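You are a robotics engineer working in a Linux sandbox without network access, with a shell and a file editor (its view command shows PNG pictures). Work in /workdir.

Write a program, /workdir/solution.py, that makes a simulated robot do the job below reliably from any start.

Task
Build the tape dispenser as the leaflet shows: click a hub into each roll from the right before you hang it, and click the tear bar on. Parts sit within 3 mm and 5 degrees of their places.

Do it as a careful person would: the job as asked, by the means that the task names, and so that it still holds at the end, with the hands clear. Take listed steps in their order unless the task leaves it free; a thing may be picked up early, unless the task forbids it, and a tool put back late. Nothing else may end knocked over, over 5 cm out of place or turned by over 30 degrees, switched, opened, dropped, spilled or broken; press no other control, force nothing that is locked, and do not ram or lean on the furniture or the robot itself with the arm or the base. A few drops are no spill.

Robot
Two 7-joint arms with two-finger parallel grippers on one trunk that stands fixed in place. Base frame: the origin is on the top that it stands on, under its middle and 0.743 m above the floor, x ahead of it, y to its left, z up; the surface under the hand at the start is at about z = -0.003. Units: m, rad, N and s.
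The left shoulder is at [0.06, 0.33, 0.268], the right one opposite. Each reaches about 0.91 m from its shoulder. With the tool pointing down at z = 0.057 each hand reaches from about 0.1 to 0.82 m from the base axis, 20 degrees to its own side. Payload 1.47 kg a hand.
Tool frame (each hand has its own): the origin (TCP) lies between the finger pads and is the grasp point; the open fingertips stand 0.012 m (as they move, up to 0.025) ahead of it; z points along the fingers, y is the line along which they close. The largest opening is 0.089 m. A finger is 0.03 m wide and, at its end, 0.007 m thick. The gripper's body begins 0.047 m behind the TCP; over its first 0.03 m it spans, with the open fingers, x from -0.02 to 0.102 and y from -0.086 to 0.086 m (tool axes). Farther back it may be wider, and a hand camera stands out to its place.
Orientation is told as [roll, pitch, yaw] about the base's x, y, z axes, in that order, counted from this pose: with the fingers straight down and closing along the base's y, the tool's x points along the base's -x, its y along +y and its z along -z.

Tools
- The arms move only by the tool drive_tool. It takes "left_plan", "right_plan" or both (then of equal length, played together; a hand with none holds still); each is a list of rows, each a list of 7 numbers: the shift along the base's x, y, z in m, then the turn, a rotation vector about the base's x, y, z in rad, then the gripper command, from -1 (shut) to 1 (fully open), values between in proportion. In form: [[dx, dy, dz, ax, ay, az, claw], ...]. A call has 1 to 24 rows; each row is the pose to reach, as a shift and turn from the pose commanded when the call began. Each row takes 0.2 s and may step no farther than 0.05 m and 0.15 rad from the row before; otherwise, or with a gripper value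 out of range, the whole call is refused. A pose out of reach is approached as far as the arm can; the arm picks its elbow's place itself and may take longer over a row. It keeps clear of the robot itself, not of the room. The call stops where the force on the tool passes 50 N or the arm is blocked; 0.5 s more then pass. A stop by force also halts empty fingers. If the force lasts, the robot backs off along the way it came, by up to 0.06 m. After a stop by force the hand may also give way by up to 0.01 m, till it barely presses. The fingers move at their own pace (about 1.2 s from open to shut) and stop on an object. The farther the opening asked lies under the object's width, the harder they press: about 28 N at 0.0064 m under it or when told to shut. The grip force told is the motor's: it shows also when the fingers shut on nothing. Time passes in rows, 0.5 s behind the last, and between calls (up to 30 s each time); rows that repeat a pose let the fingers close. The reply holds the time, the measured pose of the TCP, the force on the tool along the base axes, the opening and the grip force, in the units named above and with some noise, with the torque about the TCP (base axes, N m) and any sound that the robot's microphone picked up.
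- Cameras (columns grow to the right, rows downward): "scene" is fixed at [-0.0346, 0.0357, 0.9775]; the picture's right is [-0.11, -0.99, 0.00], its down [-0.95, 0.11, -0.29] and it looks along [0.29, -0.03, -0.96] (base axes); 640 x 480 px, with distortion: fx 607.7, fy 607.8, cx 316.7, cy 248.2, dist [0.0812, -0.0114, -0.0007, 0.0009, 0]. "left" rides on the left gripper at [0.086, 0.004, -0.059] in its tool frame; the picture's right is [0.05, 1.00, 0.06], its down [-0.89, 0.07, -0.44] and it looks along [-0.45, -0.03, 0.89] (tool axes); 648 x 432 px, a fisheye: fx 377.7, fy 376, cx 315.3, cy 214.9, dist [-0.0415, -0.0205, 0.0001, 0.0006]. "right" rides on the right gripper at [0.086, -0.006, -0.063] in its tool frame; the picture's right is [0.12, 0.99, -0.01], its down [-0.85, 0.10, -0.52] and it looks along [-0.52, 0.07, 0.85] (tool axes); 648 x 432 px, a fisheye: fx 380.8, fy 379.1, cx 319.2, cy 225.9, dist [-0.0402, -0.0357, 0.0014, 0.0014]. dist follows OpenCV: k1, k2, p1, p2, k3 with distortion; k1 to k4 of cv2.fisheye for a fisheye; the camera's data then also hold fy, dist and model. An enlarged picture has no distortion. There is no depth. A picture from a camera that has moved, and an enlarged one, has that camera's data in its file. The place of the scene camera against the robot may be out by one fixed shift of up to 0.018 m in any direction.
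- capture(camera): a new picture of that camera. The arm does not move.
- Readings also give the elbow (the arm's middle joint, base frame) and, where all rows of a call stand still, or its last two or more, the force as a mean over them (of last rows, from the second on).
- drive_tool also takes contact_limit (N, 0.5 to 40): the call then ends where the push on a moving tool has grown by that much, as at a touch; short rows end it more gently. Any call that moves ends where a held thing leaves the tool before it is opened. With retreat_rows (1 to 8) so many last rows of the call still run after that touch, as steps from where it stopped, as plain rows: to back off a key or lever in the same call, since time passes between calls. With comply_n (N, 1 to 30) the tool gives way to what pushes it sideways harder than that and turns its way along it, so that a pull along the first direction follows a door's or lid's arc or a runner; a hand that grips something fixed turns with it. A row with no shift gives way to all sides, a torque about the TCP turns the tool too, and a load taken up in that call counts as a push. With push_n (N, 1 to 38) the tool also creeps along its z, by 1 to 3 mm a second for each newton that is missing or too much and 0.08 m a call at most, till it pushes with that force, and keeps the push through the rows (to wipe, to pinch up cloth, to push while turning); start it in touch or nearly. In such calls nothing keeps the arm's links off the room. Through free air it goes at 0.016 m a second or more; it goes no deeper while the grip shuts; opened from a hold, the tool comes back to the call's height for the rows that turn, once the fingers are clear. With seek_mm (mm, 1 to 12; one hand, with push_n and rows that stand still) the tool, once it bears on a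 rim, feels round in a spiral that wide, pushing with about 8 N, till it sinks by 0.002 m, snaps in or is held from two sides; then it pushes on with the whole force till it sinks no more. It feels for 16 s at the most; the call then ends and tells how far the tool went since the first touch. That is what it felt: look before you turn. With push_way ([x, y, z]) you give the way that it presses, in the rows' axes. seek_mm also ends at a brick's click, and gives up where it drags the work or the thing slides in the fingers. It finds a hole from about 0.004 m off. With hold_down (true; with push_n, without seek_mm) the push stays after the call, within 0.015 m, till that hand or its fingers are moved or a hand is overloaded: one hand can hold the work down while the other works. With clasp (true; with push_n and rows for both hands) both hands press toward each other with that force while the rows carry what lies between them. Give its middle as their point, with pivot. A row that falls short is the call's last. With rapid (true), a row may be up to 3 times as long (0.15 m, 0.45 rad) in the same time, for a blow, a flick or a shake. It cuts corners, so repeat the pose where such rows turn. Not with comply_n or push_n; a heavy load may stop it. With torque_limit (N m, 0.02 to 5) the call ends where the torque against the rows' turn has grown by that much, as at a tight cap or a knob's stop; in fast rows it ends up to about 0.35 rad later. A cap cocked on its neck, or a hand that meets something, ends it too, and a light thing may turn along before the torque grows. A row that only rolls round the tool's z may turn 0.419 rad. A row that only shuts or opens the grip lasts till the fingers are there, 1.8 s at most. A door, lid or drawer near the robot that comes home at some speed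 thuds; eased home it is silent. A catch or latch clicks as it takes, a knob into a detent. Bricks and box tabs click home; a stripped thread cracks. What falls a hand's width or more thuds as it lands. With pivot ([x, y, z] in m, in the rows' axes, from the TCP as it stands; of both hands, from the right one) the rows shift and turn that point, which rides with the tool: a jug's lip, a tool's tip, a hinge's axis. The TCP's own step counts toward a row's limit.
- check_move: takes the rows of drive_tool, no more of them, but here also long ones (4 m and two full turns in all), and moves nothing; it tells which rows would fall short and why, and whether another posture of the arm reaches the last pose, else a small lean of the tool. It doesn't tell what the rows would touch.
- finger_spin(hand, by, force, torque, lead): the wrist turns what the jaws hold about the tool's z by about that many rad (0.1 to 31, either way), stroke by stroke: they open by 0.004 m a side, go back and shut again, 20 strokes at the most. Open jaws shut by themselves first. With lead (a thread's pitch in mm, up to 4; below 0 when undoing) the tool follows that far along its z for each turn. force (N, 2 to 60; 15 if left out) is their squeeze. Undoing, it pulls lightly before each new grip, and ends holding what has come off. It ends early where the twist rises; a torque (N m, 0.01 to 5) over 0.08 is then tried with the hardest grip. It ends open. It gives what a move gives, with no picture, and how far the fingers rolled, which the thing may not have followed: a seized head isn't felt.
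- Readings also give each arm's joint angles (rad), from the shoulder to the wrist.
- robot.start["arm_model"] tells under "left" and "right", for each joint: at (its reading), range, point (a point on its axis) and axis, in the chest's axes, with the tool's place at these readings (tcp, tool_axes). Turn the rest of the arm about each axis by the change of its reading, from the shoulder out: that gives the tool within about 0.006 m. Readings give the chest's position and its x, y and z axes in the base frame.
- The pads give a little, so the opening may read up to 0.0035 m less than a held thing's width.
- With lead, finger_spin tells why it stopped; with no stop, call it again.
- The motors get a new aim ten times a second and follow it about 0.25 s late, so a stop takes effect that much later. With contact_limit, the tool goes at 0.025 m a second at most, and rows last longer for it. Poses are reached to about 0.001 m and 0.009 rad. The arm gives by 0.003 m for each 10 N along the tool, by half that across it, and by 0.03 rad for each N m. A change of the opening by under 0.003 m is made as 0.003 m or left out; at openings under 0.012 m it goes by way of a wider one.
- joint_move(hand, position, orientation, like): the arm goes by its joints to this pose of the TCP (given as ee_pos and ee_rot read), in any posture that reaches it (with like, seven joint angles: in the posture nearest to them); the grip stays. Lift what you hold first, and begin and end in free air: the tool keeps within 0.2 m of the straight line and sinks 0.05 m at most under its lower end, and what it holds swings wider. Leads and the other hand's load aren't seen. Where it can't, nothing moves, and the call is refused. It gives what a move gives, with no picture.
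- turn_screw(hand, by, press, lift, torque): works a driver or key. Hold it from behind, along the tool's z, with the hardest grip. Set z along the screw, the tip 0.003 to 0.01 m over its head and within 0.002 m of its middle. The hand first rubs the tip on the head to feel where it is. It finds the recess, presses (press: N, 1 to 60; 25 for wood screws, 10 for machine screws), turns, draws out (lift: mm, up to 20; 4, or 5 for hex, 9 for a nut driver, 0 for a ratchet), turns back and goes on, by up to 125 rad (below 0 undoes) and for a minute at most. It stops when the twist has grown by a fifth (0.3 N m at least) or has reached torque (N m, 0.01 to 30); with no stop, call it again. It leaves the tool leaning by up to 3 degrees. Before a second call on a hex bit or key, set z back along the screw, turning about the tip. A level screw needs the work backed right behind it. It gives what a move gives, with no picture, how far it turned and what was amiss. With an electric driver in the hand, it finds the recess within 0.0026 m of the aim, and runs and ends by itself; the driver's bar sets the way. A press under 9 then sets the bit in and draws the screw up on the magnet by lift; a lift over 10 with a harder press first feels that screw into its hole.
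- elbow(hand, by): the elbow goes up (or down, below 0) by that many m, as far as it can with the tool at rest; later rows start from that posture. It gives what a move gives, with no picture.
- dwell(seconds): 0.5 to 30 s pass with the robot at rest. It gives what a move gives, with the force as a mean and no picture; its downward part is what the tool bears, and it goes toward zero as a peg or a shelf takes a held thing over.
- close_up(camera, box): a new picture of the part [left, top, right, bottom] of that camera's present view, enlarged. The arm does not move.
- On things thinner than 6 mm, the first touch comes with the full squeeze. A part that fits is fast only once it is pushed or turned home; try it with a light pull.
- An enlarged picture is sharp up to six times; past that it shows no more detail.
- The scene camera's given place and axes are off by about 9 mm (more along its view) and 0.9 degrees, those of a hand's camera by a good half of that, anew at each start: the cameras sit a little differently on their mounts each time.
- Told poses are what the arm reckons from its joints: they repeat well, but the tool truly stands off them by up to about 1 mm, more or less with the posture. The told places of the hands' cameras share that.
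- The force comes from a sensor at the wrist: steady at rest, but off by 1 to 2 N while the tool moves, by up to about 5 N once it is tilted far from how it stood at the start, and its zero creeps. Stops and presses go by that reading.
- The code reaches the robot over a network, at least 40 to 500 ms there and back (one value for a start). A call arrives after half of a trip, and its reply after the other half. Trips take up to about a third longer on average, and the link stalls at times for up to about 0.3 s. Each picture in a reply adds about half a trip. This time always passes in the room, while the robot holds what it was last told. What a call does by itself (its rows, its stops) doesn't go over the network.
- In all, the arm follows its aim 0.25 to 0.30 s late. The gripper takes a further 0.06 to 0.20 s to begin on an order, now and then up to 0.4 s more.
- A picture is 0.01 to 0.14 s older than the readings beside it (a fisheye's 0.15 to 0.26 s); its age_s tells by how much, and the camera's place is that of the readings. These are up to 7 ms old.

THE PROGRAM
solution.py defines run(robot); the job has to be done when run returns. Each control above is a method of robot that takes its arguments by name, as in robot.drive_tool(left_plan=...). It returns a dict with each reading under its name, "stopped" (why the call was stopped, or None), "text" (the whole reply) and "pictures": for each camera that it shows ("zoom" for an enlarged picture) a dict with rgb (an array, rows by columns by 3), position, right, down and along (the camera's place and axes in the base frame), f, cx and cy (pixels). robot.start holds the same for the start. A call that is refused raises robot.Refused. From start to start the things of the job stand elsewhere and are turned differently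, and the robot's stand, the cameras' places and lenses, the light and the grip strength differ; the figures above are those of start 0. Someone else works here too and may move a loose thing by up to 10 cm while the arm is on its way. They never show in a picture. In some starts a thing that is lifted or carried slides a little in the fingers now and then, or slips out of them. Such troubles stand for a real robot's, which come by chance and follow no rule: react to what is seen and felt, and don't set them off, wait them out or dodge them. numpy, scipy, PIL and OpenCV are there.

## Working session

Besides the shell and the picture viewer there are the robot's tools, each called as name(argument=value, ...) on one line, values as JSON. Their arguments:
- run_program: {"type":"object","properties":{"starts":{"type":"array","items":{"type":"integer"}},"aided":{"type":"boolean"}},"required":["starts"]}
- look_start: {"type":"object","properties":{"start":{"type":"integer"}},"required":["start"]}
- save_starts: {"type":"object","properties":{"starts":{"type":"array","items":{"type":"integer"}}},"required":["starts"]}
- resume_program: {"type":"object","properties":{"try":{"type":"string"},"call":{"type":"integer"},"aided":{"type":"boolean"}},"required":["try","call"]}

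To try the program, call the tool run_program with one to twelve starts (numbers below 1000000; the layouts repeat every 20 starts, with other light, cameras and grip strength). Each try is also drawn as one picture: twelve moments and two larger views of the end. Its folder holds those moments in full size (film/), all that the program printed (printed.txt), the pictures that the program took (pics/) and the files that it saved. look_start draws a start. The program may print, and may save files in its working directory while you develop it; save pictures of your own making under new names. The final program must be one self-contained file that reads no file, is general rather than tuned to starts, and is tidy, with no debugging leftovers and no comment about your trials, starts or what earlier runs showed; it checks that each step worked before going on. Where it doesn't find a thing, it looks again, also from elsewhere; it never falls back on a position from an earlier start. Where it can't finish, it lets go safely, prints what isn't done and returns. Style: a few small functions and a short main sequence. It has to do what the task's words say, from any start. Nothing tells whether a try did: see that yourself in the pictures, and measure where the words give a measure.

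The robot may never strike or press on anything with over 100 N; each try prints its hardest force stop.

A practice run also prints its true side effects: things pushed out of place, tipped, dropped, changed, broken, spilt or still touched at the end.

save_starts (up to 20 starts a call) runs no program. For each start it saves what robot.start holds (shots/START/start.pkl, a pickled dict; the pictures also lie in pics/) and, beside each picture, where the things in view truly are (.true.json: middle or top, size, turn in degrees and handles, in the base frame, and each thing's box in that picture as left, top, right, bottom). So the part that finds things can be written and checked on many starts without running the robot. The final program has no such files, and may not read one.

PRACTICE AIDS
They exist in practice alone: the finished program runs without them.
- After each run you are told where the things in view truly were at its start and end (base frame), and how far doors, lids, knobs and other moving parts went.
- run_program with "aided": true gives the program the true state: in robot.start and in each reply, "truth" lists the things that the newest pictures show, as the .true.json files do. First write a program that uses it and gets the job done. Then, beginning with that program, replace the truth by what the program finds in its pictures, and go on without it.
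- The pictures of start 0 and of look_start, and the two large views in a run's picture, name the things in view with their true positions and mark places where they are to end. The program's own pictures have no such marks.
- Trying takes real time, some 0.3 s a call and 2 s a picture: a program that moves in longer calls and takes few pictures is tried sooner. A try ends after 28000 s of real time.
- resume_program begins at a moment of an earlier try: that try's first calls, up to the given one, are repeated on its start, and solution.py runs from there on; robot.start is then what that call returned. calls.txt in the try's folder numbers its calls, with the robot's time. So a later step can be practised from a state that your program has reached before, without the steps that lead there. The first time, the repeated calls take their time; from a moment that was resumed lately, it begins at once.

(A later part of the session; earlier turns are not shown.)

```bash
cd /workdir && cat src/2_vision.py
```

```text
# ---------------------------------------------------------------- seeing

def colour_mask(image, colour):
    hue, saturation, value = cv2.split(cv2.cvtColor(image, cv2.COLOR_RGB2HSV))
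    usual = np.median(value)
    if colour == "red":
        return ((hue > 325) | (hue < 22)) & (saturation > 0.42) & (value > 12)
    if colour == "blue":
        return (hue > 195) & (hue < 250) & (saturation > 0.35) & (value > 25)
    if colour == "yellow":
        return (hue > 42) & (hue < 85) & (saturation > 0.4) & (value > 35)
    if colour == "black":
        return value < 0.45 * usual
    if colour == "dark":
        return (value < 1.5 * usual) & ((saturation < 0.4) | (value < 30))
    return (saturation < 0.4) & (value > usual * (1.0 if colour == "pale" else 0.6))


class View:
    """An enlarged picture of a hand camera, with the hand's state when it was taken."""

    def __init__(self, picture, hand):
        self.image = cv2.GaussianBlur(np.float32(picture["rgb"]), (0, 0), 0.9)
        self.focal = picture["f"]
        self.centre = np.array([picture["cx"], picture["cy"]]) - 0.5
        self.size = np.array(self.image.shape[1::-1])
        self.hand = hand
        self.tool = camera_pose(picture) @ inv(hand.told_mount)
        self.grippers = [apply(each.pose, gripper(round(each.opening / MM)).triangles)
                         for each in (hand, hand.mate)]
        self.masks = {}

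    @property
    def from_world(self):
        return inv(self.tool @ self.hand.mount)

    def pixels(self, points):
        return points[..., :2] / np.maximum(points[..., 2:], 0.002) * self.focal + self.centre

    def cells(self, pixels):
        cells = np.clip(pixels + 0.5, 0, self.size - 1).astype(int)
        return cells[..., 1], cells[..., 0]

    def mask(self, colour):
        if colour not in self.masks:
            self.masks[colour] = colour_mask(self.image * self.hand.balance, colour)
        return self.masks[colour]

    def blind(self):
        """Where the hand itself fills the picture, and the picture's border."""
        blind = np.pad(np.zeros(self.size[::-1] - 2, np.uint8), 1, constant_values=1)
        for triangle in apply(self.from_world, np.vstack(self.grippers)):
            if triangle[:, 2].min() > 0.025:
                cv2.fillConvexPoly(blind, np.int32(self.pixels(triangle)), 1)
        return blind > 0

    def borders(self, colour):
        """For 16 outward directions: how far each pixel is from an edge with the colour inside."""
        bright = np.sqrt(self.image * 255)
        du, dv = (cv2.Sobel(bright, cv2.CV_32F, *order) for order in ((1, 0), (0, 1)))
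        rows, columns = np.nonzero(cv2.Canny(np.uint8(bright), 18, 36, L2gradient=True))
        du, dv = du[rows, columns], dv[rows, columns]
        angle = np.arctan2(2 * (du * dv).sum(1), (du * du - dv * dv).sum(1)) / 2
        maps = []
        for way in np.arange(16) * pi / 8:
            inside = self.cells(np.c_[columns - 2.5 * np.cos(way), rows - 2.5 * np.sin(way)])
            chosen = (abs(np.sin(angle - way)) < 0.35) & self.mask(colour)[inside]
            blank = np.ones(self.image.shape[:2], np.uint8)
            blank[rows[chosen], columns[chosen]] = 0
            maps.append(np.minimum(cv2.distanceTransform(blank, cv2.DIST_L2, 3), 1000))
        return np.array(maps)

    def edges_near(self, pixels, normals, reach):
        """Offset along each normal to the likeliest edge, and how clear that edge is."""
        steps = np.arange(-int(reach) - 2, int(reach) + 3)
        lines = pixels[:, None] + steps[:, None] * normals[:, None]
        sideways = (normals[:, ::-1] * (1, -1))[:, None]
        profile = sum(cv2.remap(self.image, np.float32(lines + side * sideways), None, cv2.INTER_LINEAR,
                                borderMode=cv2.BORDER_REPLICATE) for side in (-2, 0, 2)) / 3
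        slope = norm(profile[:, 2:] - profile[:, :-2], axis=2)
        before, here, after = slope[:, :-2], slope[:, 1:-1], slope[:, 2:]
        contrast = here ** 2 / (profile[:, 2:-2].mean(2) + 10)
        clarity = ((here >= before) & (here > after) & (contrast > 0.1)) * contrast / (contrast + 1)
        best = np.arange(len(pixels)), (clarity * np.exp(-(steps[2:-2] / reach) ** 2)).argmax(1)
        fraction = 0.5 * (before - after)[best] / np.minimum((before - 2 * here + after)[best], -1e-6)
        return steps[2:-2][best[1]] + np.clip(fraction, -1, 1), clarity[best]


def camera_pose(picture):
    axes = np.c_[picture["right"], picture["down"], picture["along"]]
    return pose(picture["position"], turn(rotvec(axes)))


def hidden(points, triangles):
    """Which points lie behind one of the triangles, all in the camera's frame."""
    facing = inv(triangles[np.linalg.det(triangles) < -1e-13]).transpose(0, 2, 1)
    shares = (np.float32(facing).reshape(-1, 3) @ np.float32(points).T).reshape(len(facing), 3, -1)
    return ((shares.min(1) > 0) & (shares.sum(1) > 1.004)).any(0)


def outline(view, shape, to_camera, screens=None):
    """Which of a shape's edge points face the camera, their pixels and normals, and which of them
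    lie on its rim. With screens (triangles), only those that the picture really shows."""
    eye = shape.points - inv(to_camera)[:3, 3]
    left, right = (np.einsum("ij,ij->i", normals, eye) < 0 for normals in (shape.left, shape.right))
    chosen = np.flatnonzero((left != right) | (left & shape.sharp))
    if screens is not None:
        points = apply(to_camera, shape.points[chosen])
        inside = (abs(view.pixels(points) - view.size / 2) < view.size / 2 - 5).all(1)
        chosen = chosen[inside & ~hidden(points, np.vstack([apply(to_camera, shape.triangles), screens]))]
    points = shape.points[chosen]
    pixels = view.pixels(apply(to_camera, points))
    ways = view.pixels(apply(to_camera, points + MM * shape.ways[chosen])) - pixels
    normals = ways[:, ::-1] * (-1, 1) / (norm(ways, axis=1, keepdims=True) + 1e-12)
    return chosen, pixels, normals * np.where(left[chosen], 1, -1)[:, None], (left != right)[chosen]


class Guess:
    """A pose to be refined, and how far its shift, turn and size may be off."""

    def __init__(self, first, shift, angle, size=()):
        self.first = first
        self.spread = np.r_[np.ones(3) * shift, np.ones(3) * angle, size] + 1e-7
        self.change = np.zeros(len(self.spread))

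    def pose(self, extra=0):
        change = self.change + extra
        return pose(self.first[:3, 3] + change[:3],
                    turn(change[3:6]) @ self.first[:3, :3] * (1 + change[6:].sum()))


@dataclass
class Sight:
    """A thing in one picture, with the guesses that lead from its frame to the camera's."""
    view: View
    kind: Kind
    camera: Guess
    place: Guess
    offset: np.ndarray    # where it sits on what is placed
    screens: np.ndarray   # triangles that may hide it

    def to_camera(self, extra=None):
        camera, place = (0, 0) if extra is None else (extra[:6], extra[6:])
        return self.camera.pose(camera) @ self.place.pose(place) @ self.offset

    def equations(self, reach):
        """Linear equations for the changes of the guesses that lay the thing on the edges seen."""
        view, now, count = self.view, self.to_camera(), 6 + len(self.place.change)
        chosen, pixels, normals, _ = outline(view, self.kind.shape, now, self.screens)
        points = self.kind.shape.points[chosen]
        if not len(points):
            return np.zeros((0, count)), np.zeros(0), np.zeros(0), 1
        reach = np.clip(reach * view.focal / norm(now[:3, 3]), 2.5, 30)
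        slopes = [((view.pixels(apply(self.to_camera(extra), points)) - pixels) * normals).sum(1) * 1e6
                  for extra in np.eye(count) * 1e-6]
        return np.array(slopes).T, *view.edges_near(pixels, normals, reach), reach / 4

    def support(self):
        """How many points of the thing's rim the picture bears out, and how many should show."""
        view, shape, to_camera = self.view, self.kind.shape, self.to_camera()
        chosen, pixels, normals, rim = outline(view, shape, to_camera, self.screens)
        chosen, pixels, normals = chosen[rim], pixels[rim], normals[rim]
        if not rim.any():
            return 0, 0
        tolerance = max(1.0, 0.8 * MM * view.focal / norm(to_camera[:3, 3]))
        offsets, clarity = view.edges_near(pixels, normals, 2 + 1.5 * tolerance)
        coloured = view.mask(self.kind.colour)[view.cells(pixels - 2.5 * normals)] | shape.trim[chosen]
        hits = (abs(offsets) < tolerance) * (clarity > 0.15) * (0.3 + 0.7 * coloured)
        return worth(normals) @ hits * len(hits), len(hits)


def refine(sights, reach=4 * MM):
    """Changes the guesses so that the things lie on the pictures' edges; gives each sight's support."""
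    guesses = list(dict.fromkeys(guess for sight in sights for guess in (sight.camera, sight.place)))
    stiffness = np.concatenate([guess.spread for guess in guesses]) ** -2
    ends = np.cumsum([len(guess.spread) for guess in guesses])
    slots = dict(zip(guesses, np.split(np.arange(ends[-1]), ends)))
    for share in (1, 0.7, 0.45, 0.3, 0.2, 0.15):
        equations = [sight.equations(reach * share) for sight in sights]
        step = np.zeros(len(stiffness))
        for _ in range(6):
            matrix = np.diag(stiffness)
            pull = -stiffness * np.concatenate([guess.change for guess in guesses])
            for sight, (slopes, offsets, clarity, tolerance) in zip(sights, equations):
                own = np.r_[slots[sight.camera], slots[sight.place]]
                weighted = slopes.T * clarity / (1 + ((offsets - slopes @ step[own]) / tolerance) ** 2) ** 2
                matrix[np.ix_(own, own)] += weighted @ slopes
                pull[own] += weighted @ offsets
            step = np.linalg.solve(matrix, pull)
        for guess in guesses:
            guess.change += step[slots[guess]]
    return np.array([sight.support() for sight in sights])


def worth(normals):
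    """Weights for points of a rim that give a long part's short ends their due."""
    weights = 1 / len(normals) + (normals @ inv(normals.T @ normals + 5 * np.eye(2)) * normals).sum(1)
    return weights / weights.sum()


def agreement(counts):
    borne_out, expected = np.reshape(counts, (-1, 2)).sum(0)
    return borne_out / (expected + 10)


def search(views, kind, turns, spots, step, count):
    """The best distinct poses of a thing, with their scores, among all turns at all spots."""
    maps = [np.where(view.blind(), np.float32(-1), view.borders(kind.colour)) for view in views]
    if np.ptp(spots[:, 0]) > 0.1:
        spots = spots[sum(votes(view, distances, spots) for view, distances in zip(views, maps)) > 0]
    tiles = np.floor(spots[:, :2] / 0.15) @ (1, 100)
    found, best = [], []
    for axes, tile in product(turns, np.unique(tiles)):
        places = spots[tiles == tile]
        tally = np.zeros((2, len(places)))
        for view, distances in zip(views, maps):
            if len(places):
                tally += rim_hits(view, distances, kind.shape, axes, places, step)
                alive = tally[0] > 0.3 * tally[1] - 0.12
                places, tally = places[alive], tally[:, alive]
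        scores = tally[0] / (tally[1] + 0.5)
        found += [(scores[k], places[k], axes) for k in np.argsort(-scores)[:30]]
    for score, place, axes in sorted(found, key=lambda item: -item[0]):
        if len(best) < count and not any(norm(place - other[:3, 3]) < 3 * step
                                         and norm(axes - other[:3, :3]) < 0.7 for _, other in best):
            best.append((score, pose(place, axes)))
    return best


def votes(view, distances, spots):
    """For a spot in view: 1 if an edge of the right colour is near, else -2."""
    points = apply(view.from_world, spots)
    away = distances.min(0)[view.cells(view.pixels(points))]
    return (away >= 0) * np.where(away < 0.028 * view.focal / abs(points[:, 2]), 1, -2)


def rim_hits(view, distances, shape, axes, places, step):
    """For each place: the share of the shape's rim that lies on edges, and the share in view."""
    middle, from_world = places.mean(0), view.from_world
    to_camera = from_world @ pose(middle, axes)
    chosen, _, normals, rim = outline(view, shape, to_camera)
    some = np.flatnonzero(rim & ~shape.trim[chosen])
    some = some[np.searchsorted(np.cumsum(worth(normals[some])), np.linspace(0.01, 0.99, 48))]
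    ways = np.rint(np.arctan2(normals[some, 1], normals[some, 0]) * 8 / pi).astype(int) % 16
    x, y, z = (np.float32(apply(to_camera, shape.points[chosen[some]])).T[:, :, None]
               + np.float32(from_world[:3, :3] @ (places - middle).T)[:, None])
    zoom = np.float32(view.focal) / np.maximum(z, 0.002)
    columns, rows = (np.clip(value * zoom + float(centre + 0.5), 0, int(size - 1)).astype(int)
                     for value, centre, size in zip((x, y), view.centre, view.size))
    away = distances[ways[:, None], rows, columns]
    hits = np.maximum(1 - away / np.maximum(4, 2 * step * zoom), 0)
    return np.array([(hits * (away >= 0)).mean(0), (away >= 0).mean(0)])


def calibrate(hand, views):
    """Finds the camera's colour cast and, from the open fingers, how it really sits on its hand."""
    colours = np.vstack([view.image[::4, ::4].reshape(-1, 3) for view in views])
    white = colours[colours.min(1) > np.percentile(colours.min(1), 85)].mean(0)
    hand.balance = white.mean() / white
    merged = copy(views[0])
    merged.image = np.max([view.image for view in views], 0)
    merged.tool, merged.masks, merged.grippers = np.eye(4), {}, [np.zeros((0, 3, 3))]
    shifts = grid(*[span(0.018, 0.0015)] * 3)
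    results = []
    for _, trial in search([merged], FINGERTIPS, [np.eye(3)], shifts, 0.0015, 4):
        camera, guess = Guess(inv(hand.mount), 0, 0), Guess(trial, 0.005, 0.01)
        screens = apply(camera.first @ trial, FINGER_ROOTS.triangles)
        for chosen, reach in (([merged], 4 * MM), (views, 1.5 * MM)):
            counts = refine([Sight(view, FINGERTIPS, camera, guess, pose(), screens) for view in chosen], reach)
        results.append((agreement(counts), guess.pose()))
    score, fingers = max(results, key=lambda result: result[0])
    note("calibrate", hand.name, [r[0] for r in results], fingers[:3, 3] * 1000, rotvec(fingers[:3, :3]) * 1000, hand.balance)
    if score < 0.7:
        raise Setback(f"the {hand.name} camera does not show its fingers")
    hand.mount = inv(fingers @ pose(axes=turn(Y * 0.003))) @ hand.mount
```

```bash
cd /workdir && cat src/3_hand.py src/4_bench.py
```

```text
# ---------------------------------------------------------------- moving

class Hand:
    def __init__(self, robot, name):
        self.robot, self.name = robot, name
        self.side = 1 if name == "left" else -1
        self.reply = robot.start
        self.aim, self.claw = self.pose, 1.0   # what it was last told
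        self.mate = None                       # the other hand
        self.snapped, self.bumps = False, 0
        model = robot.start["arm_model"][name]
        shoulder, elbow, wrist = np.array(model["point"])[[1, 3, 4]]
        self.shoulder = shoulder + robot.start["chest position"]
        self.bones = norm(elbow - shoulder), norm(wrist - elbow)
        self.crank = (wrist - model["tcp"]) @ self.pose[:3, :3]
        self.lens = robot.start["pictures"][name]
        self.told_mount = self.mount = inv(self.pose) @ camera_pose(self.lens)
        self.balance = 1.0

    def read(self, reading):
        return np.array(self.reply[f"{self.name}_{reading}"])

    @property
    def pose(self):
        return pose(self.read("ee_pos"), Rotation.from_euler("xyz", self.read("ee_rot")).as_matrix() @ DOWN)

    @property
    def opening(self):
        return float(self.read("width"))

    def arm(self, tool):
        """Elbow, wrist and the last joint's angle at this pose, with the elbow at its highest."""
        (upper, fore), elbow = self.bones, self.shoulder + 0.3 * Z
        for _ in range(3):
            back = direction((elbow - tool[:3, 3]) @ tool[:3, :2])
            wrist = apply(tool, np.append(back * norm(self.crank[:2]), self.crank[2]))
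            stretch, line = norm(wrist - self.shoulder), direction(wrist - self.shoulder)
            along = np.clip((stretch ** 2 + upper ** 2 - fore ** 2) / (2 * stretch), -upper, upper)
            elbow = self.shoulder + along * line + np.sqrt(upper ** 2 - along ** 2) * direction(Z - line[2] * line)
        return elbow, wrist, self.side * np.arctan2(-back[1], -back[0])

    def spine(self, tool):
        """Points inside the elbow, the forearm and the hand, down to the TCP."""
        elbow, wrist, _ = self.arm(tool)
        hinge = 0.065 * direction((wrist - self.shoulder)[[1, 0, 2]] * (1, -1, 0))
        return np.vstack([elbow + hinge, elbow - hinge, (2 * elbow + wrist) / 3, (elbow + 2 * wrist) / 3, wrist,
                          apply(tool, np.outer((-0.3, -0.2, -0.1, 0), Z))])

    def strain(self, tool, opening=None):
        """A cost for poses that lean far, or come near the joints' stops, the shoulders or the trunk."""
        _, wrist, roll = self.arm(tool)
        points = apply(tool, gripper(round((opening or self.opening) / MM)).points[::5])
        gaps = cdist(points[:, :2], [self.shoulder[:2], self.mate.shoulder[:2], (0.01, 0)])
        wanted = np.where(points[:, 2:] < 0.18, (0.09, 0.09, 0.1), (0.1, 0.14, 0.02))
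        return (1 + tool[2, 2] + overstep(abs(roll), 2.55, 0.2) + overstep((wanted - gaps).max(), 0, 0.01)
                + overstep(abs(norm(wrist - self.shoulder) - 0.385), 0.215, 0.018))

    def route(self, goals, step, angle):
        """Poses along straight legs through the goals, turning the way that the wrist allows."""
        def unwound(tool, about):
            lean, yaw = lean_and_yaw(tool)
            return np.r_[tool[:3, 3], lean, about + wrap(yaw - about)]

        start, poses = unwound(self.aim, self.side * (pi + self.read("joint angles")[6])), []
        for goal in goals:
            leg = unwound(goal, start[6]) - start
            if norm(leg[:2]) > 0.08 or norm(leg[3:]) > 0.3:
                leg = unwound(goal, self.side * (pi + self.arm(goal)[2])) - start
            count = int(max(norm(leg[:3]) / step, (norm(leg[3:6]) + abs(leg[6])) / angle)) + 1
            for now in np.linspace(start, start + leg, count + 1)[1:]:
                poses.append(pose(now[:3], turn(now[3:6]) @ turn(Z * now[6]) @ DOWN))
            start = start + leg
        return poses

    def plan(self, poses):
        return {f"{self.name}_plan": [np.r_[(goal - self.aim)[:3, 3], rotvec(goal[:3, :3] @ self.aim[:3, :3].T),
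                                            self.claw].tolist() for goal in poses]}

    def drive(self, poses, **options):
        """One call; False if it ended early. An arm that meets the room backs off the way it came."""
        self.reply = self.mate.reply = self.robot.drive_tool(**self.plan(poses), **options)
        self.snapped |= any(sound in str(self.reply.get("heard")) for sound in ("snap", "click"))
        arrived = not self.reply["stopped"] and "out of reach" not in self.reply["text"]
        came, self.aim = [self.aim, *poses], poses[-1] if arrived else self.pose
        passed = np.argmin([norm(each - self.pose) for each in came])
        if "outside" in str(self.reply["stopped"]) and passed and self.bumps < TRIES:
            self.bumps += 1
            self.move(*came[passed - 1::-1][:3])
        return arrived

    def move(self, *goals, step=0.04, **options):
        """Drives through the goals; False if something stopped the hand."""
        poses = self.route(goals, step, 0.135) + [goals[-1]]
        return all(self.drive(poses[first:first + 24], **options) for first in range(0, len(poses), 24))

    def go(self, *goals, **options):
        """A move through free air, which has to arrive."""
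        if not self.move(*goals, **options):
            raise Setback(f"the {self.name} hand did not arrive: {self.reply['stopped'] or 'out of reach'}")
        if norm((self.pose - self.aim)[:3, 3]) > 0.003 and norm(self.read("ft_force")) < 4:
            self.aim = self.pose

    def sweep(self, goals):
        """A long move, with halts to lift the elbow, which would otherwise wander out sideways."""
        poses = self.route(goals, 0.04, 0.135) + [goals[-1]]
        for first in range(0, len(poses), 14):
            if not self.drive(poses[first:first + 14]):
                raise Setback(f"the {self.name} hand did not arrive: {self.reply['stopped'] or 'out of reach'}")
            self.lift_elbow()

    def lift_elbow(self):
        for _ in range(3):
            if norm(self.read("elbow") - self.arm(self.pose)[0]) > 0.07:
                self.reply = self.robot.elbow(hand=self.name, by=0.3)

    def settle(self, goal):
        """Comes to the goal exactly. The arm ignores very small moves, so each try takes a run-up."""
        for _ in range(4):
            self.go(goal @ pose(-0.003 * Z, turn(0.03 * Z)), goal)
            self.aim = self.pose
            miss = inv(goal) @ self.pose
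            if norm(miss[:3, 3]) < 0.6 * MM and norm(rotvec(miss[:3, :3])) < 0.007:
                break

    def jaws(self, opening):
        self.claw = float(np.clip(2 * opening / WIDE_OPEN - 1, -1, 1))
        self.drive([self.aim] * 3)

    def photo(self, target=None, radius=None):
        """An enlarged picture of all that the camera sees, or of a ball round the target."""
        height, width = self.lens["rgb"].shape[:2]
        middle, half = np.array([width, height]) / 2, 0.41 * width
        if target is not None:
            way = apply(inv(self.pose @ self.mount), target)
            angles = direction(way[:2]) * np.arctan2(norm(way[:2]), way[2])
            middle = np.clip(self.lens["f"] * angles + (self.lens["cx"], self.lens["cy"]), 20, 2 * middle - 20)
            half = min(half, self.lens["f"] * np.arctan(radius / norm(way)))
        box = np.clip(np.r_[middle - half, middle + half], 0, [width, height] * 2).astype(int).tolist()
        return View(self.robot.close_up(camera=self.name, box=box)["pictures"]["zoom"], self)

    def portrait(self, part):
        return self.photo(part.pose[:3, 3], part.kind.shape.radius + 0.02)


# ---------------------------------------------------------------- knowing where things are

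FOUND = 0.58   # share of a part's rim that the pictures must bear out


class Bench:
    """The hands, and where the things on the table were last seen."""

    def __init__(self, robot):
        self.hands = self.left, self.right = Hand(robot, "left"), Hand(robot, "right")
        self.left.mate, self.right.mate = self.right, self.left
        self.base, self.leaflet = Part(BASE), Part(LEAFLET)
        self.parts = [Part(kind) for kind in [PLATE] * len(SLOTS) + [BAR, ROLLER, YELLOW, SILVER, HUB, HUB]]
        self.room = None   # a frame under the leaflet, behind the base: x to the wall, y to the left

    @property
    def unit(self):
        """The length of a nominal millimetre in this kit."""
        return MM * self.base.scale

    @property
    def table(self):
        return self.room[2, 3]

    def known(self, *but):
        return [part for part in [self.base, self.leaflet, *self.parts]
                if part.local is not None and part not in but]

    def carried_by(self, carrier):
        return [part for part in self.parts if part.carrier is carrier]

    def spare(self, kind):
        return [part for part in self.parts if part.kind is kind and part.carrier is not self.base]

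    def guess(self, part, place=None):
        if part is self.base:
            return Guess(part.sized(place), (0.004, 0.004, 0.0005), (0.001, 0.001, 0.1))
        return Guess(part.sized(place), 0.004, 0.1)

    def fit(self, guesses, views, slack=0, reach=4 * MM):
        """Refines guesses for parts, with all that they carry; gives each one's support in each picture.
        The last picture's camera keeps its place but for the slack, so the fit holds for that arm."""
        sights, members = [], {rider: part for part in guesses for rider in self.carried_by(part)}
        members.update({part: part for part in guesses})
        for view in views:
            doubt = slack if view is views[-1] else MM
            camera = Guess(view.from_world, doubt, 2 * doubt)
            for member, part in members.items():
                others = [apply(thing.sized(), thing.kind.shape.triangles) for thing in self.known(member)]
                offset = pose() if member is part else inv(part.sized()) @ member.sized()
                sights.append(Sight(view, member.kind, camera, guesses[part], offset,
                                    apply(camera.first, np.vstack(view.grippers + others))))
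        return dict(zip(members, refine(sights, reach).reshape(len(views), -1, 2).transpose(1, 0, 2)))

    def best_fit(self, part, guesses, views, **options):
        """The score and pose of the guess that does best."""
        fits = [(agreement(sum(self.fit({part: guess}, views, **options).values())), guess.pose()) for guess in guesses]
        note("fits", part.name, [fit[0] for fit in fits])
        return max(fits, key=lambda fit: fit[0], default=(0, None))

    def confirm(self, part, views, rivals=()):
        """Whether the part is about where it was, or at a rival pose; if so, its pose is brought up to date."""
        best, place = 0, None
        for count, trial in enumerate([part.pose, *rivals, *[pose(0.005 * way) @ part.pose for way in (X, Y, -X, -Y)]]):
            if count <= len(rivals) or best < 1.25 * FOUND:
                guess = self.guess(part, trial)
                counts = sum(self.fit({part: guess}, views, reach=5 * MM).values())
                note("confirm", part.name, [agreement(c) for c in counts], counts[:, 1], guess.change * 1000)
                score = agreement(counts[-1] if counts[-1, 1] > 60 else counts)
                if score > best + 0.03:
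                    best, place = score, guess.pose()
        if best > 0.9 * FOUND:
            part.update(place)
        return best > 0.9 * FOUND

    def scrutinise(self, part, views, rivals=()):
        """Confirms a part in wide pictures and an enlarged one, from the nearer of the hands that took them."""
        hand = min((view.hand for view in views), key=lambda hand: norm((hand.pose - part.pose)[:3, 3]))
        return self.confirm(part, views + [hand.portrait(part)], rivals)

    def compare(self, parts, views):
        """Fits parts all at once, which tells how they stand to each other though the cameras are off."""
        guesses = {part: self.guess(part) for part in parts}
        counts = self.fit(guesses, views, 0.5 * MM, 3 * MM)
        note("compare", *[[[agreement(c) for c in counts[p]], counts[p][:, 1], (g.change * 1000).round(1)] for p, g in guesses.items()])
        for part, guess in guesses.items():
            part.update(guess.pose())
        return counts

    def spots(self, middle, reach, step, height):
        """Places on the table round a middle, in front of the leaflet."""
        spots = grid(span(reach[0], step) + middle[0], span(reach[1], step) + middle[1], [height])
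        local = apply(inv(self.leaflet.pose), spots)
        return spots[(local[:, 2] > 0) | (abs(local[:, 0]) > 0.21)]

    def vacant(self, place, kind, *but):
        return all(norm(place[:3, 3] - part.pose[:3, 3]) > (0.012 if kind is PLATE else 0.025)
                   for part in self.known(self.base, *but))

    def find(self, kind, views, middle, reach, floor=4):
        """Searches for the missing parts of a kind, in their cradles or lying on this floor."""
        missing, found = [part for part in self.spare(kind) if part.pose is None], []
        if not missing:
            return
        for up, level in [(up, floor) for up in kind.ups] + [(Z, height) for height in kind.cradles]:
            rest = turn(swing(up, Z)) * self.base.scale
            height = self.table + level * self.unit - (kind.shape.corners @ rest[2]).min()
            circle = 0.01 if kind.round and up[0] == 1 else pi if kind.reversible and up[2] == 1 else 2 * pi
            turns = [turn(Z * yaw) @ rest for yaw in np.arange(0, circle, 0.0055 / kind.shape.radius)]
            found += search(views, kind, turns, self.spots(middle, reach, 0.0035, height), 0.0035, 14)
        trials = [rigid(trial) for _, trial in sorted(found, key=lambda item: -item[0])]
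        for _ in range(len(missing) + 2):
            part, trials = missing[-1], [trial for trial in trials if self.vacant(trial, kind)]
            score, place = self.best_fit(part, [self.guess(part, trial) for trial in trials[:8]], views)
            if score < 0.65 * FOUND:
                break
            rivals = [trial for trial in trials if norm((trial - place)[:3, 3]) < 0.02]
            trials = [trial for trial in trials if norm((trial - place)[:3, 3]) > 0.01]
            part.put(rigid(place))
            if not (self.scrutinise(part, views, rivals[:4]) and self.vacant(part.pose, kind, part)):
                part.put(None)
                continue
            note("found", part.name, part.pose[:3, 3], part.pose[2, :3])
            missing.pop()
            if not missing:
                break

    def find_large(self, part, views, turns, spots, step, angle, size=()):
        """Searches for the base or the leaflet; gives its pose, which includes its size."""
        trials = search(views, part.kind, turns, spots, step, 6)
        guesses = [Guess(trial, 0.006, angle, size) for _, trial in trials]
        score, place = self.best_fit(part, guesses, views, reach=2 * step)
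        if score < FOUND:
            raise Setback(f"the {part.name} is not to be seen")
        return place

    def find_leaflet(self, views):
        turns = [turn(Z * (yaw - pi / 2)) @ turn(X * pi / 3) for yaw in span(0.8, 0.04)]
        spots = grid(span(0.17, 0.008) + 0.57, span(0.35, 0.008), [0.127])
        self.leaflet.put(self.find_large(self.leaflet, views, turns, spots, 0.008, (0.005, 0.005, 0.03)))

    def find_base(self, views, yaws, scales, size=()):
        turns = [turn(Z * yaw) * scale for yaw in yaws for scale in scales]
        spots = self.spots((0.3, 0), (0.22, 0.3), 0.006, 0.015)
        return self.find_large(self.base, views, turns, spots, 0.006, (0.001, 0.001, 0.05), size)

    def measure_kit(self, views, first):
        """Takes the kit's size, the table's height and the room's frame from the base."""
        guess = Guess(first, 0.005, (0.001, 0.001, 0.05), 0.02)
        score, place = self.best_fit(self.base, [guess], views, reach=6 * MM)
        if score < FOUND:
            raise Setback("the base cannot be measured")
        for part in [self.base, *self.parts]:
            part.scale = norm(place[:3, 0])
        self.base.put(rigid(place))
        room = pose(self.leaflet.pose[:3, 3], turn(swing(Y, self.leaflet.pose[:3, 0] * (-1, -1, 0))))
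        self.room = room @ pose(apply(inv(room) @ place, -BASE_HEIGHT * MM * Z) * (0, 1, 1))

    def read_leaflet(self, views):
        """The rolls' kinds from left to right, as the leaflet's view from above shows them."""
        patch = grid(span(0.012, 0.002), span(0.016, 0.002) - 0.065, [0])
        left, right = (max(view.mask("yellow")[view.cells(view.pixels(
            apply(view.from_world @ self.leaflet.pose, patch + X * x)))].mean() for view in views)
            for x in (0.128, 0.172))
        note("leaflet", left, right)
        if abs(left - right) < 0.15:
            raise Setback("the leaflet cannot be read")
        return (YELLOW, SILVER) if left > right else (SILVER, YELLOW)
```

```bash
cd /workdir && cat src/5_planning.py src/6_handling.py
```

```text
# ---------------------------------------------------------------- planning moves

GAZE = turn(Y * -0.4) @ Z   # in the tool frame: where a camera sees best, past its fingers


def best_of(options):
    """Options are tuples that begin with their cost."""
    return min(options, key=lambda option: option[0], default=(np.inf,))


def cheapest(options):
    return best_of(options)[0]


class Planner(Bench):
    """Chooses poses that suit the arms, and ways to them that keep clear of everything."""

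    def __init__(self, robot):
        super().__init__(robot)
        self.tried = []   # poses chosen in the present step
        self.vacated = []  # places that parts were taken from
        self.parks = {}

    def unease(self, hand, tool, opening=None):
        """The arm's strain, and a cost for nearing the leaflet, the wall or cupboards on it at either side."""
        x, y, z = apply(inv(self.room), np.vstack([hand.shoulder, hand.spine(tool)])).T
        before = excess(-0.23, np.maximum(x, x[0]))   # an arm that stands beside one cannot reach round it
        cupboards = norm([before, excess(0.59, abs(y)), excess(0.35, z)], axis=0)[1:].min()
        leaflet = LEAFLET.shape.distance(apply(inv(self.leaflet.pose) @ tool, gripper(89).points[::5]))
        return (hand.strain(tool, opening) + overstep(0.09 + 0.02 * hand.bumps, cupboards, 0.012)
                + overstep(abs(y).max(), 0.55, 0.1) + overstep(x.max(), 0.02, 0.02)
                + overstep(x[-1], -0.12, 0.04) + overstep(0.02, leaflet, 0.005))

    def clearance(self, tool, opening, *but):
        """How near a gripper, sliding forward to this pose, comes to the table, the trays' rims and the things."""
        body = gripper(round(opening / MM)).points
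        if tool[2, 2] > -0.95:
            body = np.vstack([body, body[::2] - 0.025 * Z, body[::2] - 0.05 * Z])
        points = apply(tool, body)
        floor = self.table + np.where(body[:, 2] > -0.03, 0, 0.037)
        return min((points[:, 2] - floor).min(),
                   *(thing.kind.shape.distance(apply(inv(thing.sized()), points)) - 0.012 * (thing is self.leaflet)
                     for thing in self.known(*but)))

    def cost(self, hand, tool, opening, *but):
        """How awkward it is to work at this pose, and to come down to it."""
        if tool[2, 2] > -0.6 or abs(hand.arm(tool)[2]) > 2.95:
            return np.inf
        clearance = self.clearance(tool, opening, *but) / MM
        return (max(self.unease(hand, each, opening) for each in (tool, raised(tool, 0.12)))
                + 0.5 * abs(tool[2, 1]) + 0.1 * excess(4, clearance) + 2 * excess(0.5, clearance))

    def aloft(self, hand, tool):
        """The pose over this one at which the hand and its load clear all that is on the table."""
        load = [apply(part.sized(part.local), part.kind.shape.corners) for part in self.carried_by(hand)]
        corners = np.vstack([gripper(round(hand.opening / MM)).corners, *load])
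        return raised(tool, excess(self.table + 0.135, apply(tool, corners)[:, 2].min()))

    def way(self, hand, goal):
        """Up, across and down to the goal. The way across bends where a straight one would be awkward."""
        up = self.aloft(hand, hand.aim)
        straight = hand.route([up, self.aloft(hand, goal)], 0.035, 0.12)[len(hand.route([up], 0.035, 0.12)) - 1:]
        shares = np.sin(np.linspace(0, pi, len(straight)))

        def bent(bend):
            return [pose(bend * share) @ tool for share, tool in zip(shares, straight)]

        def cost(bend):
            return 8 * norm(bend) + np.mean([self.unease(hand, tool) for tool in bent(bend)[::2]])

        bends = span(min(0.12, 0.012 * len(straight), cost(0 * X) / 8), 0.04)
        return [self.aloft(hand, tool) for tool in bent(min(grid(bends, bends, [0]), key=cost))] + [goal]

    def choose(self, options):
        """The best of the options (cost, hand, pose, ...), counting the way there and earlier tries."""
        least, best = 25, None
        for cost, hand, tool, *rest in sorted(options, key=lambda option: option[0])[:60]:
            cost += 0.25 * sum(norm(tool - earlier) < 0.04 for earlier in self.tried) ** 2
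            if cost < least - 0.1:
                first, *later = (self.unease(hand, each) for each in self.way(hand, tool))
                cost += excess(max(later), max(first, later[-1], 1))
                if cost < least:
                    least, best = cost, (hand, tool, *rest)
        if best is None:
            raise Setback("no hand gets there")
        note("chose", least, best[0].name, best[1][:3, 3], *lean_and_yaw(best[1]))
        self.tried.append(best[1])
        return best

    def vantage(self, hand, target, penalty=lambda tool: 0, heights=(0.3,)):
        """An easy pose, at one of these heights over the table, from which the hand sees the target."""
        def facing(x, y, height, yaw):
            upright = pose((x, hand.side * y, self.table + height), turn(Z * yaw) @ DOWN)
            lean = swing(upright[:3, :3] @ GAZE, target - (upright @ hand.mount)[:3, 3])
            return pose(upright[:3, 3], turn(0.8 * lean) @ upright[:3, :3])

        def cost(tool):
            seen = apply(inv(tool), target) - hand.mount[:3, 3]
            return (self.unease(hand, tool) + 2 * norm(seen) + 0.1 * norm(tool - hand.aim)
                    + 3 * excess(norm(swing(seen, GAZE)), 0.2) + penalty(tool))

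        places = grid(span(0.16, 0.05) + 0.34, span(0.36, 0.07) + 0.22, heights, np.arange(8) * pi / 4)
        return self.choose([(cost(tool), hand, tool) for tool in (facing(*place) for place in places)])[1]

    def park(self, hand, work, always=False):
        """Takes a hand to its own side, looking at the base, if it is in the way of the other's work."""
        swept = np.vstack([hand.mate.spine(tool) for tool in hand.mate.route(work, 0.1, 0.6)])

        def intrusion(tool, margin=0.25):
            aside = hand.side * (inv(self.room) @ tool)[1, 3]
            gaps = cdist(hand.spine(tool), swept).min(1)
            return 15 * excess(margin, gaps).sum() + overstep(0.2, gaps.min(), 0.02) + 10 * excess(margin - 0.07, aside)

        if intrusion(hand.aim, 0.22) or always and norm(hand.aim - self.parks.get(hand, 0)) > 0.05:
            self.parks[hand] = self.vantage(hand, self.base.pose[:3, 3] + 0.04 * Z, intrusion, (0.22, 0.38))
            hand.sweep(self.way(hand, self.parks[hand]))

    def travel(self, hand, goal, then=(), watched=False):
        way = self.way(hand, goal)
        self.park(hand.mate, [*way, *then], watched)
        hand.sweep(way)

    def seatings(self, hand, part, hold, opening, seat):
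        """Options for setting a part into a seat, with the tool at the pose hold in the part's frame."""
        if seat is None:
            return [(0,)]
        return [(self.cost(hand, alike @ hold, opening, part), hand, alike @ hold, alike) for alike in part.alikes(seat)]

    def prospect(self, hand, part, grip, seat):
        """The cost of all that follows once this hand has the part in this grip."""
        hold = grip.tool(part.scale)
        if grip.then:
            return grip.cost + 2 + cheapest(self.passings(hand.mate, part, grip, hold, seat))
        return grip.cost + cheapest(self.seatings(hand, part, hold, grip.opening(part.scale), seat))

    def takings(self, hand, part, seat=None):
        """Options for getting a part into this hand, each with the cost of setting it in afterwards."""
        if part.carrier is not None:
            return [(0, part.grip)] * ((part.carrier is hand) != part.grip.passes % 2)
        options, alikes = [], part.alikes()
        for grip in part.kind.grips:
            picker, hold, opening = (hand, hand.mate)[grip.passes % 2], grip.tool(part.scale), grip.opening(part.scale)
            tools = [alike @ hold for alike in alikes if (alike @ hold)[2, 2] < -0.6]
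            if tools:
                cost = (self.prospect(picker, part, grip, seat)
                        + 6 * any(self.carried_by(each) for each in (self.hands if grip.then else [picker]))
                        + 4 * excess(-picker.side * (inv(self.room) @ part.pose)[1, 3], 0.05))
                options += [(cost + self.cost(picker, tool, opening, part) + 2.5 * abs(tool[2, 1]), picker, tool, part, grip)
                            for tool in tools]
        return options

    def passings(self, hand, part, grip, hold, seat):
        """Options (cost, grip) for this hand to take over a part from the other's grip, at the pose hold."""
        options, other = [], gripper(round(grip.width * part.scale) + 4)
        for own in grip.then:
            points = apply(inv(hold) @ own.tool(part.scale), gripper(round(own.opening(part.scale) / MM)).points)
            options.append((0.5 * excess(8, other.distance(points) / MM) + self.prospect(hand, part, own, seat), own))
        return options

    def free_spot(self, part):
        """The tool's pose for setting a held part down clear of all things and of their holders."""
        hand, things = part.carrier, self.known(part, self.leaflet)
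        taken = np.array([thing.pose[:2, 3] for thing in things] + self.vacated)
        radii = np.array([thing.kind.shape.radius for thing in things] + [0.04] * len(self.vacated))
        tools = [pose((x, hand.side * y, self.table + 0.03), turn(Z * yaw) @ DOWN)
                 for x, y, yaw in grid(span(0.18, 0.03) + 0.33, span(0.3, 0.03) + 0.15, (1.2, 2.8, 4.4))]
        return min(tools, key=lambda tool: self.cost(hand, tool, WIDE_OPEN, part)
                   + overstep(radii + part.kind.shape.radius, norm(taken - tool[:2, 3], axis=1), 0.02))

    def meet(self, part, other, penalty=lambda place: 0):
        """Holds a part out over the table's middle, with the other tool at this pose in its frame."""
        hand, own = part.carrier, inv(part.local)
        down, leftward = direction(own[:3, 2] + other[:3, 2]), direction(other[:3, 2] - own[:3, 2]) * hand.side
        level = np.array([np.cross(down, leftward), leftward, -down])

        def cost(place):
            held = self.carried_by(hand) + self.carried_by(hand.mate)
            return penalty(place) + sum(
                max(self.unease(each, tool), self.unease(each, tool @ BACK))
                + 100 * excess(0.008, self.clearance(tool, WIDE_OPEN, *held))
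                for each, tool in ((hand, place @ own), (hand.mate, place @ other)))

        places = [pose((x, self.base.pose[1, 3] + y, self.table + 0.21), turn(Z * yaw) @ turn(Y * pitch) @ level)
                  for x, y, pitch, yaw in grid((0.36, 0.3, 0.42), (0, -0.06, 0.06), span(0.85, 0.4), (0, 0.3, -0.3))]
        *_, place = self.choose([(cost(place), hand, place @ own @ BACK, place) for place in places])
        self.travel(hand, place @ own @ BACK)
        hand.mate.sweep(self.way(hand.mate, place @ other @ BACK))
        hand.go(place @ own)
        hand.mate.go(place @ other, step=0.02)

    def withdraw(self):
        """Takes the hands away from each other and up from the table."""
        close = norm((self.left.aim - self.right.aim)[:3, 3]) < 0.16
        for hand in self.hands:
            if close or hand.aim[2, 3] < 0.12 and not self.carried_by(hand):
                hand.move(hand.aim @ BACK, step=0.02)
        for hand in self.hands:
            if norm(self.aloft(hand, hand.aim) - hand.aim) > 0.005:
                hand.move(self.aloft(hand, hand.aim))


# ---------------------------------------------------------------- handling

class Worker(Planner):
    """Keeps track of the parts, takes them up and sets them down."""

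    def survey(self):
        """Calibrates the cameras, finds the things on the table and reads the leaflet."""
        views, shift = [], -0.015 * (len(self.tried) % 4) * X
        self.tried.append(pose(shift))
        for hand in sorted(self.hands, key=lambda hand: hand.side * hand.pose[1, 3]):
            hand.sweep([raised(hand.aim, excess(0.3, hand.aim[2, 3]))])
            for x, y, pitch in ((0.36, 0.04, 0.05), (0.31, 0.12, 0.4), (0.36, 0.26, 0.4)):
                hand.sweep([pose(shift + (x, hand.side * y, 0.3), turn(Y * pitch) @ turn(Z * hand.side * y) @ DOWN)])
                views.append(hand.photo())
            calibrate(hand, views[-3:])
        self.find_leaflet(views)
        self.measure_kit(views, self.find_base(views, np.arange(0, 2 * pi, 0.07), (0.96, 1.04), 0.03))
        for hand in self.hands:
            self.travel(hand, self.vantage(hand, apply(self.room, np.array([-0.26, 0.27 * hand.side, 0]))))
            views.append(hand.photo())
        for kind in dict.fromkeys(part.kind for part in self.parts):
            self.find(kind, views, (0.31, 0), (0.29, 0.56))
        return self.read_leaflet(views)

    def look_round(self, place):
        """Pictures of a place on the table from two sides."""
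        hand, views = self.left if (inv(self.room) @ pose(place))[1, 3] > 0 else self.right, []
        if self.carried_by(hand):
            hand = hand.mate
        for _ in range(2):
            before = (hand.aim @ hand.mount)[:3, 3]
            self.travel(hand, self.vantage(hand, place, lambda tool: 20 * excess(0.12, norm((tool @ hand.mount)[:3, 3] - before))))
            views.append(hand.photo())
        return views

    def seek(self, kind):
        """The parts of a kind that are not built in. Looks for missing ones, ever farther afield."""
        places = [part.last_place * (1, 1, 0) for part in self.spare(kind) if part.pose is None and part.last_place is not None]
        places += list(apply(self.room, grid((-0.26, -0.42, -0.12), (0.27, -0.27, 0), [0])))
        for place in places:
            if all(part.pose is not None for part in self.spare(kind)):
                break
            views = self.look_round(place)
            for part in self.known(self.base, self.leaflet):
                if part.carrier is None and norm(part.pose[:2, 3] - place[:2]) < 0.15 and not self.scrutinise(part, views):
                    part.lose()
            for floor, each in product((3, BASE_HEIGHT), dict.fromkeys([kind] + [part.kind for part in self.parts])):
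                self.find(each, views, place, (0.22, 0.22), floor)
        parts = [part for part in self.spare(kind) if part.pose is not None]
        if not parts:
            raise Setback(f"no {kind.name} is to be found")
        return ([part for part in parts if part.carrier is not None]
                or [part for part in parts if norm((part.pose - self.base.pose)[:2, 3]) < 0.1] or parts)

    def check_hold(self, part, views):
        """Sees how a part sits in the fingers now, for it may have slid or dropped out."""
        tool, views = part.carrier.pose, sorted(views, key=lambda view: view.hand is part.carrier)
        turns = [(tool @ pose(axes=turn(Y * angle)) @ part.sized(part.local))[:3, :3] for angle in span(0.5, 0.04)]
        spots = apply(tool, part.local[:3, 3] + grid(span(0.022, 0.002), [0], span(0.022, 0.002)))
        slid = [rigid(trial) for _, trial in search(views, part.kind, turns, spots, 0.002, 3)]
        same, other = (self.best_fit(part, [self.guess(part, trial) for trial in trials], views)
                       for trials in ([part.pose], slid + [raised(part.pose, -0.006)]))
        score, place = other if other[0] > same[0] + 0.05 else same
        note("hold", part.name, same[0], other[0], (inv(tool) @ place - part.local)[:3, 3] * 1000, rotvec(rigid(inv(tool) @ place)[:3, :3] @ part.local[:3, :3].T), (inv(tool) @ place)[:3, 3] * 1000)
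        if score < 0.7 * FOUND:
            part.grip = None
            raise Setback(f"the {part.name} is not in the hand as it should be")
        part.update(place)

    def sight(self, part, views):
        """Brings the pose of a part up to date, or finds that it has been moved."""
        if part.carrier in self.hands:
            self.check_hold(part, views)
        elif not self.confirm(part, views):
            if part is self.base:
                self.withdraw()
                yaws = np.arctan2(part.pose[1, 0], part.pose[0, 0]) + span(0.8, 0.07)
                part.update(self.find_base(self.look_round(part.pose[:3, 3]), yaws, [part.scale]))
            else:
                part.lose()
            raise Setback(f"the {part.name} is not where it was")

    def grasp(self, hand, part, grip):
        """Brings the open fingers down round a part, from just clear of it, and closes them."""
        hold = grip.tool(part.scale)
        hand.settle(part.pose @ part.standoff(grip, 0.004))
        hand.move(part.pose @ hold, step=0.004, contact_limit=6)
        if norm((hand.pose - part.pose @ hold)[:3, 3]) > 0.004:
            hand.move(part.pose @ part.standoff(grip, 0.012), step=0.01)
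            raise Setback(f"something is in the way of the {part.name}")
        hand.jaws(0)
        if abs(hand.opening + MM - grip.width * self.unit) > 0.004:
            hand.jaws(max(grip.opening(part.scale), hand.opening + 0.006))
            raise Setback(f"the {part.name} is not between the fingers")
        local = inv(hand.pose) @ part.pose
        squared = turn(swing(local[:3, :3] @ grip.closing, Y)) @ local[:3, :3]
        part.put(hand.pose @ pose(local[:3, 3] * (1, 0, 1), squared), hand)
        part.grip = grip

    def pick(self, options):
        """Takes up a part in the best of these ways, looking at it twice on the way down."""
        hand, tool, part, grip = self.choose(options)
        part.put(tool @ inv(grip.tool(part.scale)))
        for other in self.carried_by(hand):
            self.put_back(other)
        hand.jaws(grip.opening(part.scale))
        above = self.aloft(hand, part.pose @ part.standoff(grip, 0.012))
        self.travel(hand, min((above @ pose(Y * shift) for shift in (0.06, -0.06)),
                              key=lambda aside: self.unease(hand, aside)), then=[tool])
        views = [hand.portrait(part)]
        self.sight(part, views)
        hand.go(above, part.pose @ part.standoff(grip, 0.012))
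        self.sight(part, views + [hand.portrait(part)])
        self.grasp(hand, part, grip)
        part.source = hand.pose
        self.vacated.append(part.pose[:2, 3])
        hand.go(raised(hand.aim, 0.025), step=0.01)
        return part

    def hand_over(self, part, seat):
        giver, taker = part.carrier, part.carrier.mate
        for other in self.carried_by(taker):
            self.put_back(other)
        _, grip = best_of(self.passings(taker, part, part.grip, inv(part.local), seat))
        taker.jaws(grip.opening(part.scale))
        self.meet(part, part.standoff(grip, 0.025))
        views = [giver.portrait(part), taker.portrait(part)]
        self.sight(part, views)
        self.compare([part], views)
        self.grasp(taker, part, grip)
        part.source = None
        giver.jaws(giver.opening + 0.008)
        self.withdraw()

    def take(self, kind, hands, seat=None):
        """Gets a part of this kind into one of these hands, in a grip that is fit for setting it in."""
        parts = self.seek(kind)
        part = parts[0]
        if part.carrier is None:
            part = self.pick([option for each in product(hands, parts) for option in self.takings(*each, seat)])
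        while part.grip.then:
            self.hand_over(part, seat)
        return part

    def put_back(self, part):
        """Sets a part down gently, if possible where it was taken from."""
        hand, low = part.carrier, self.free_spot(part) if part.source is None else part.source
        self.travel(hand, raised(low, 0.05))
        hand.move(raised(low, -0.02), step=0.003, contact_limit=5)
        hand.jaws(hand.opening + 0.01)
        part.lose()
        self.withdraw()

    def recover(self, afresh=False):
        """Notes what has been dropped, and sets down what is held amiss. Afresh, forgets where the loose parts lie."""
        for hand in self.hands:
            for part in self.carried_by(hand):
                hand.jaws(0)
                if hand.opening < 0.003:
                    part.lose()
                    hand.jaws(WIDE_OPEN)
        self.withdraw()
        for part in self.parts:
            if part.carrier in self.hands and part.grip is None:
                self.put_back(part)
            elif afresh and part.carrier is None and part.pose is not None:
                part.lose()
```

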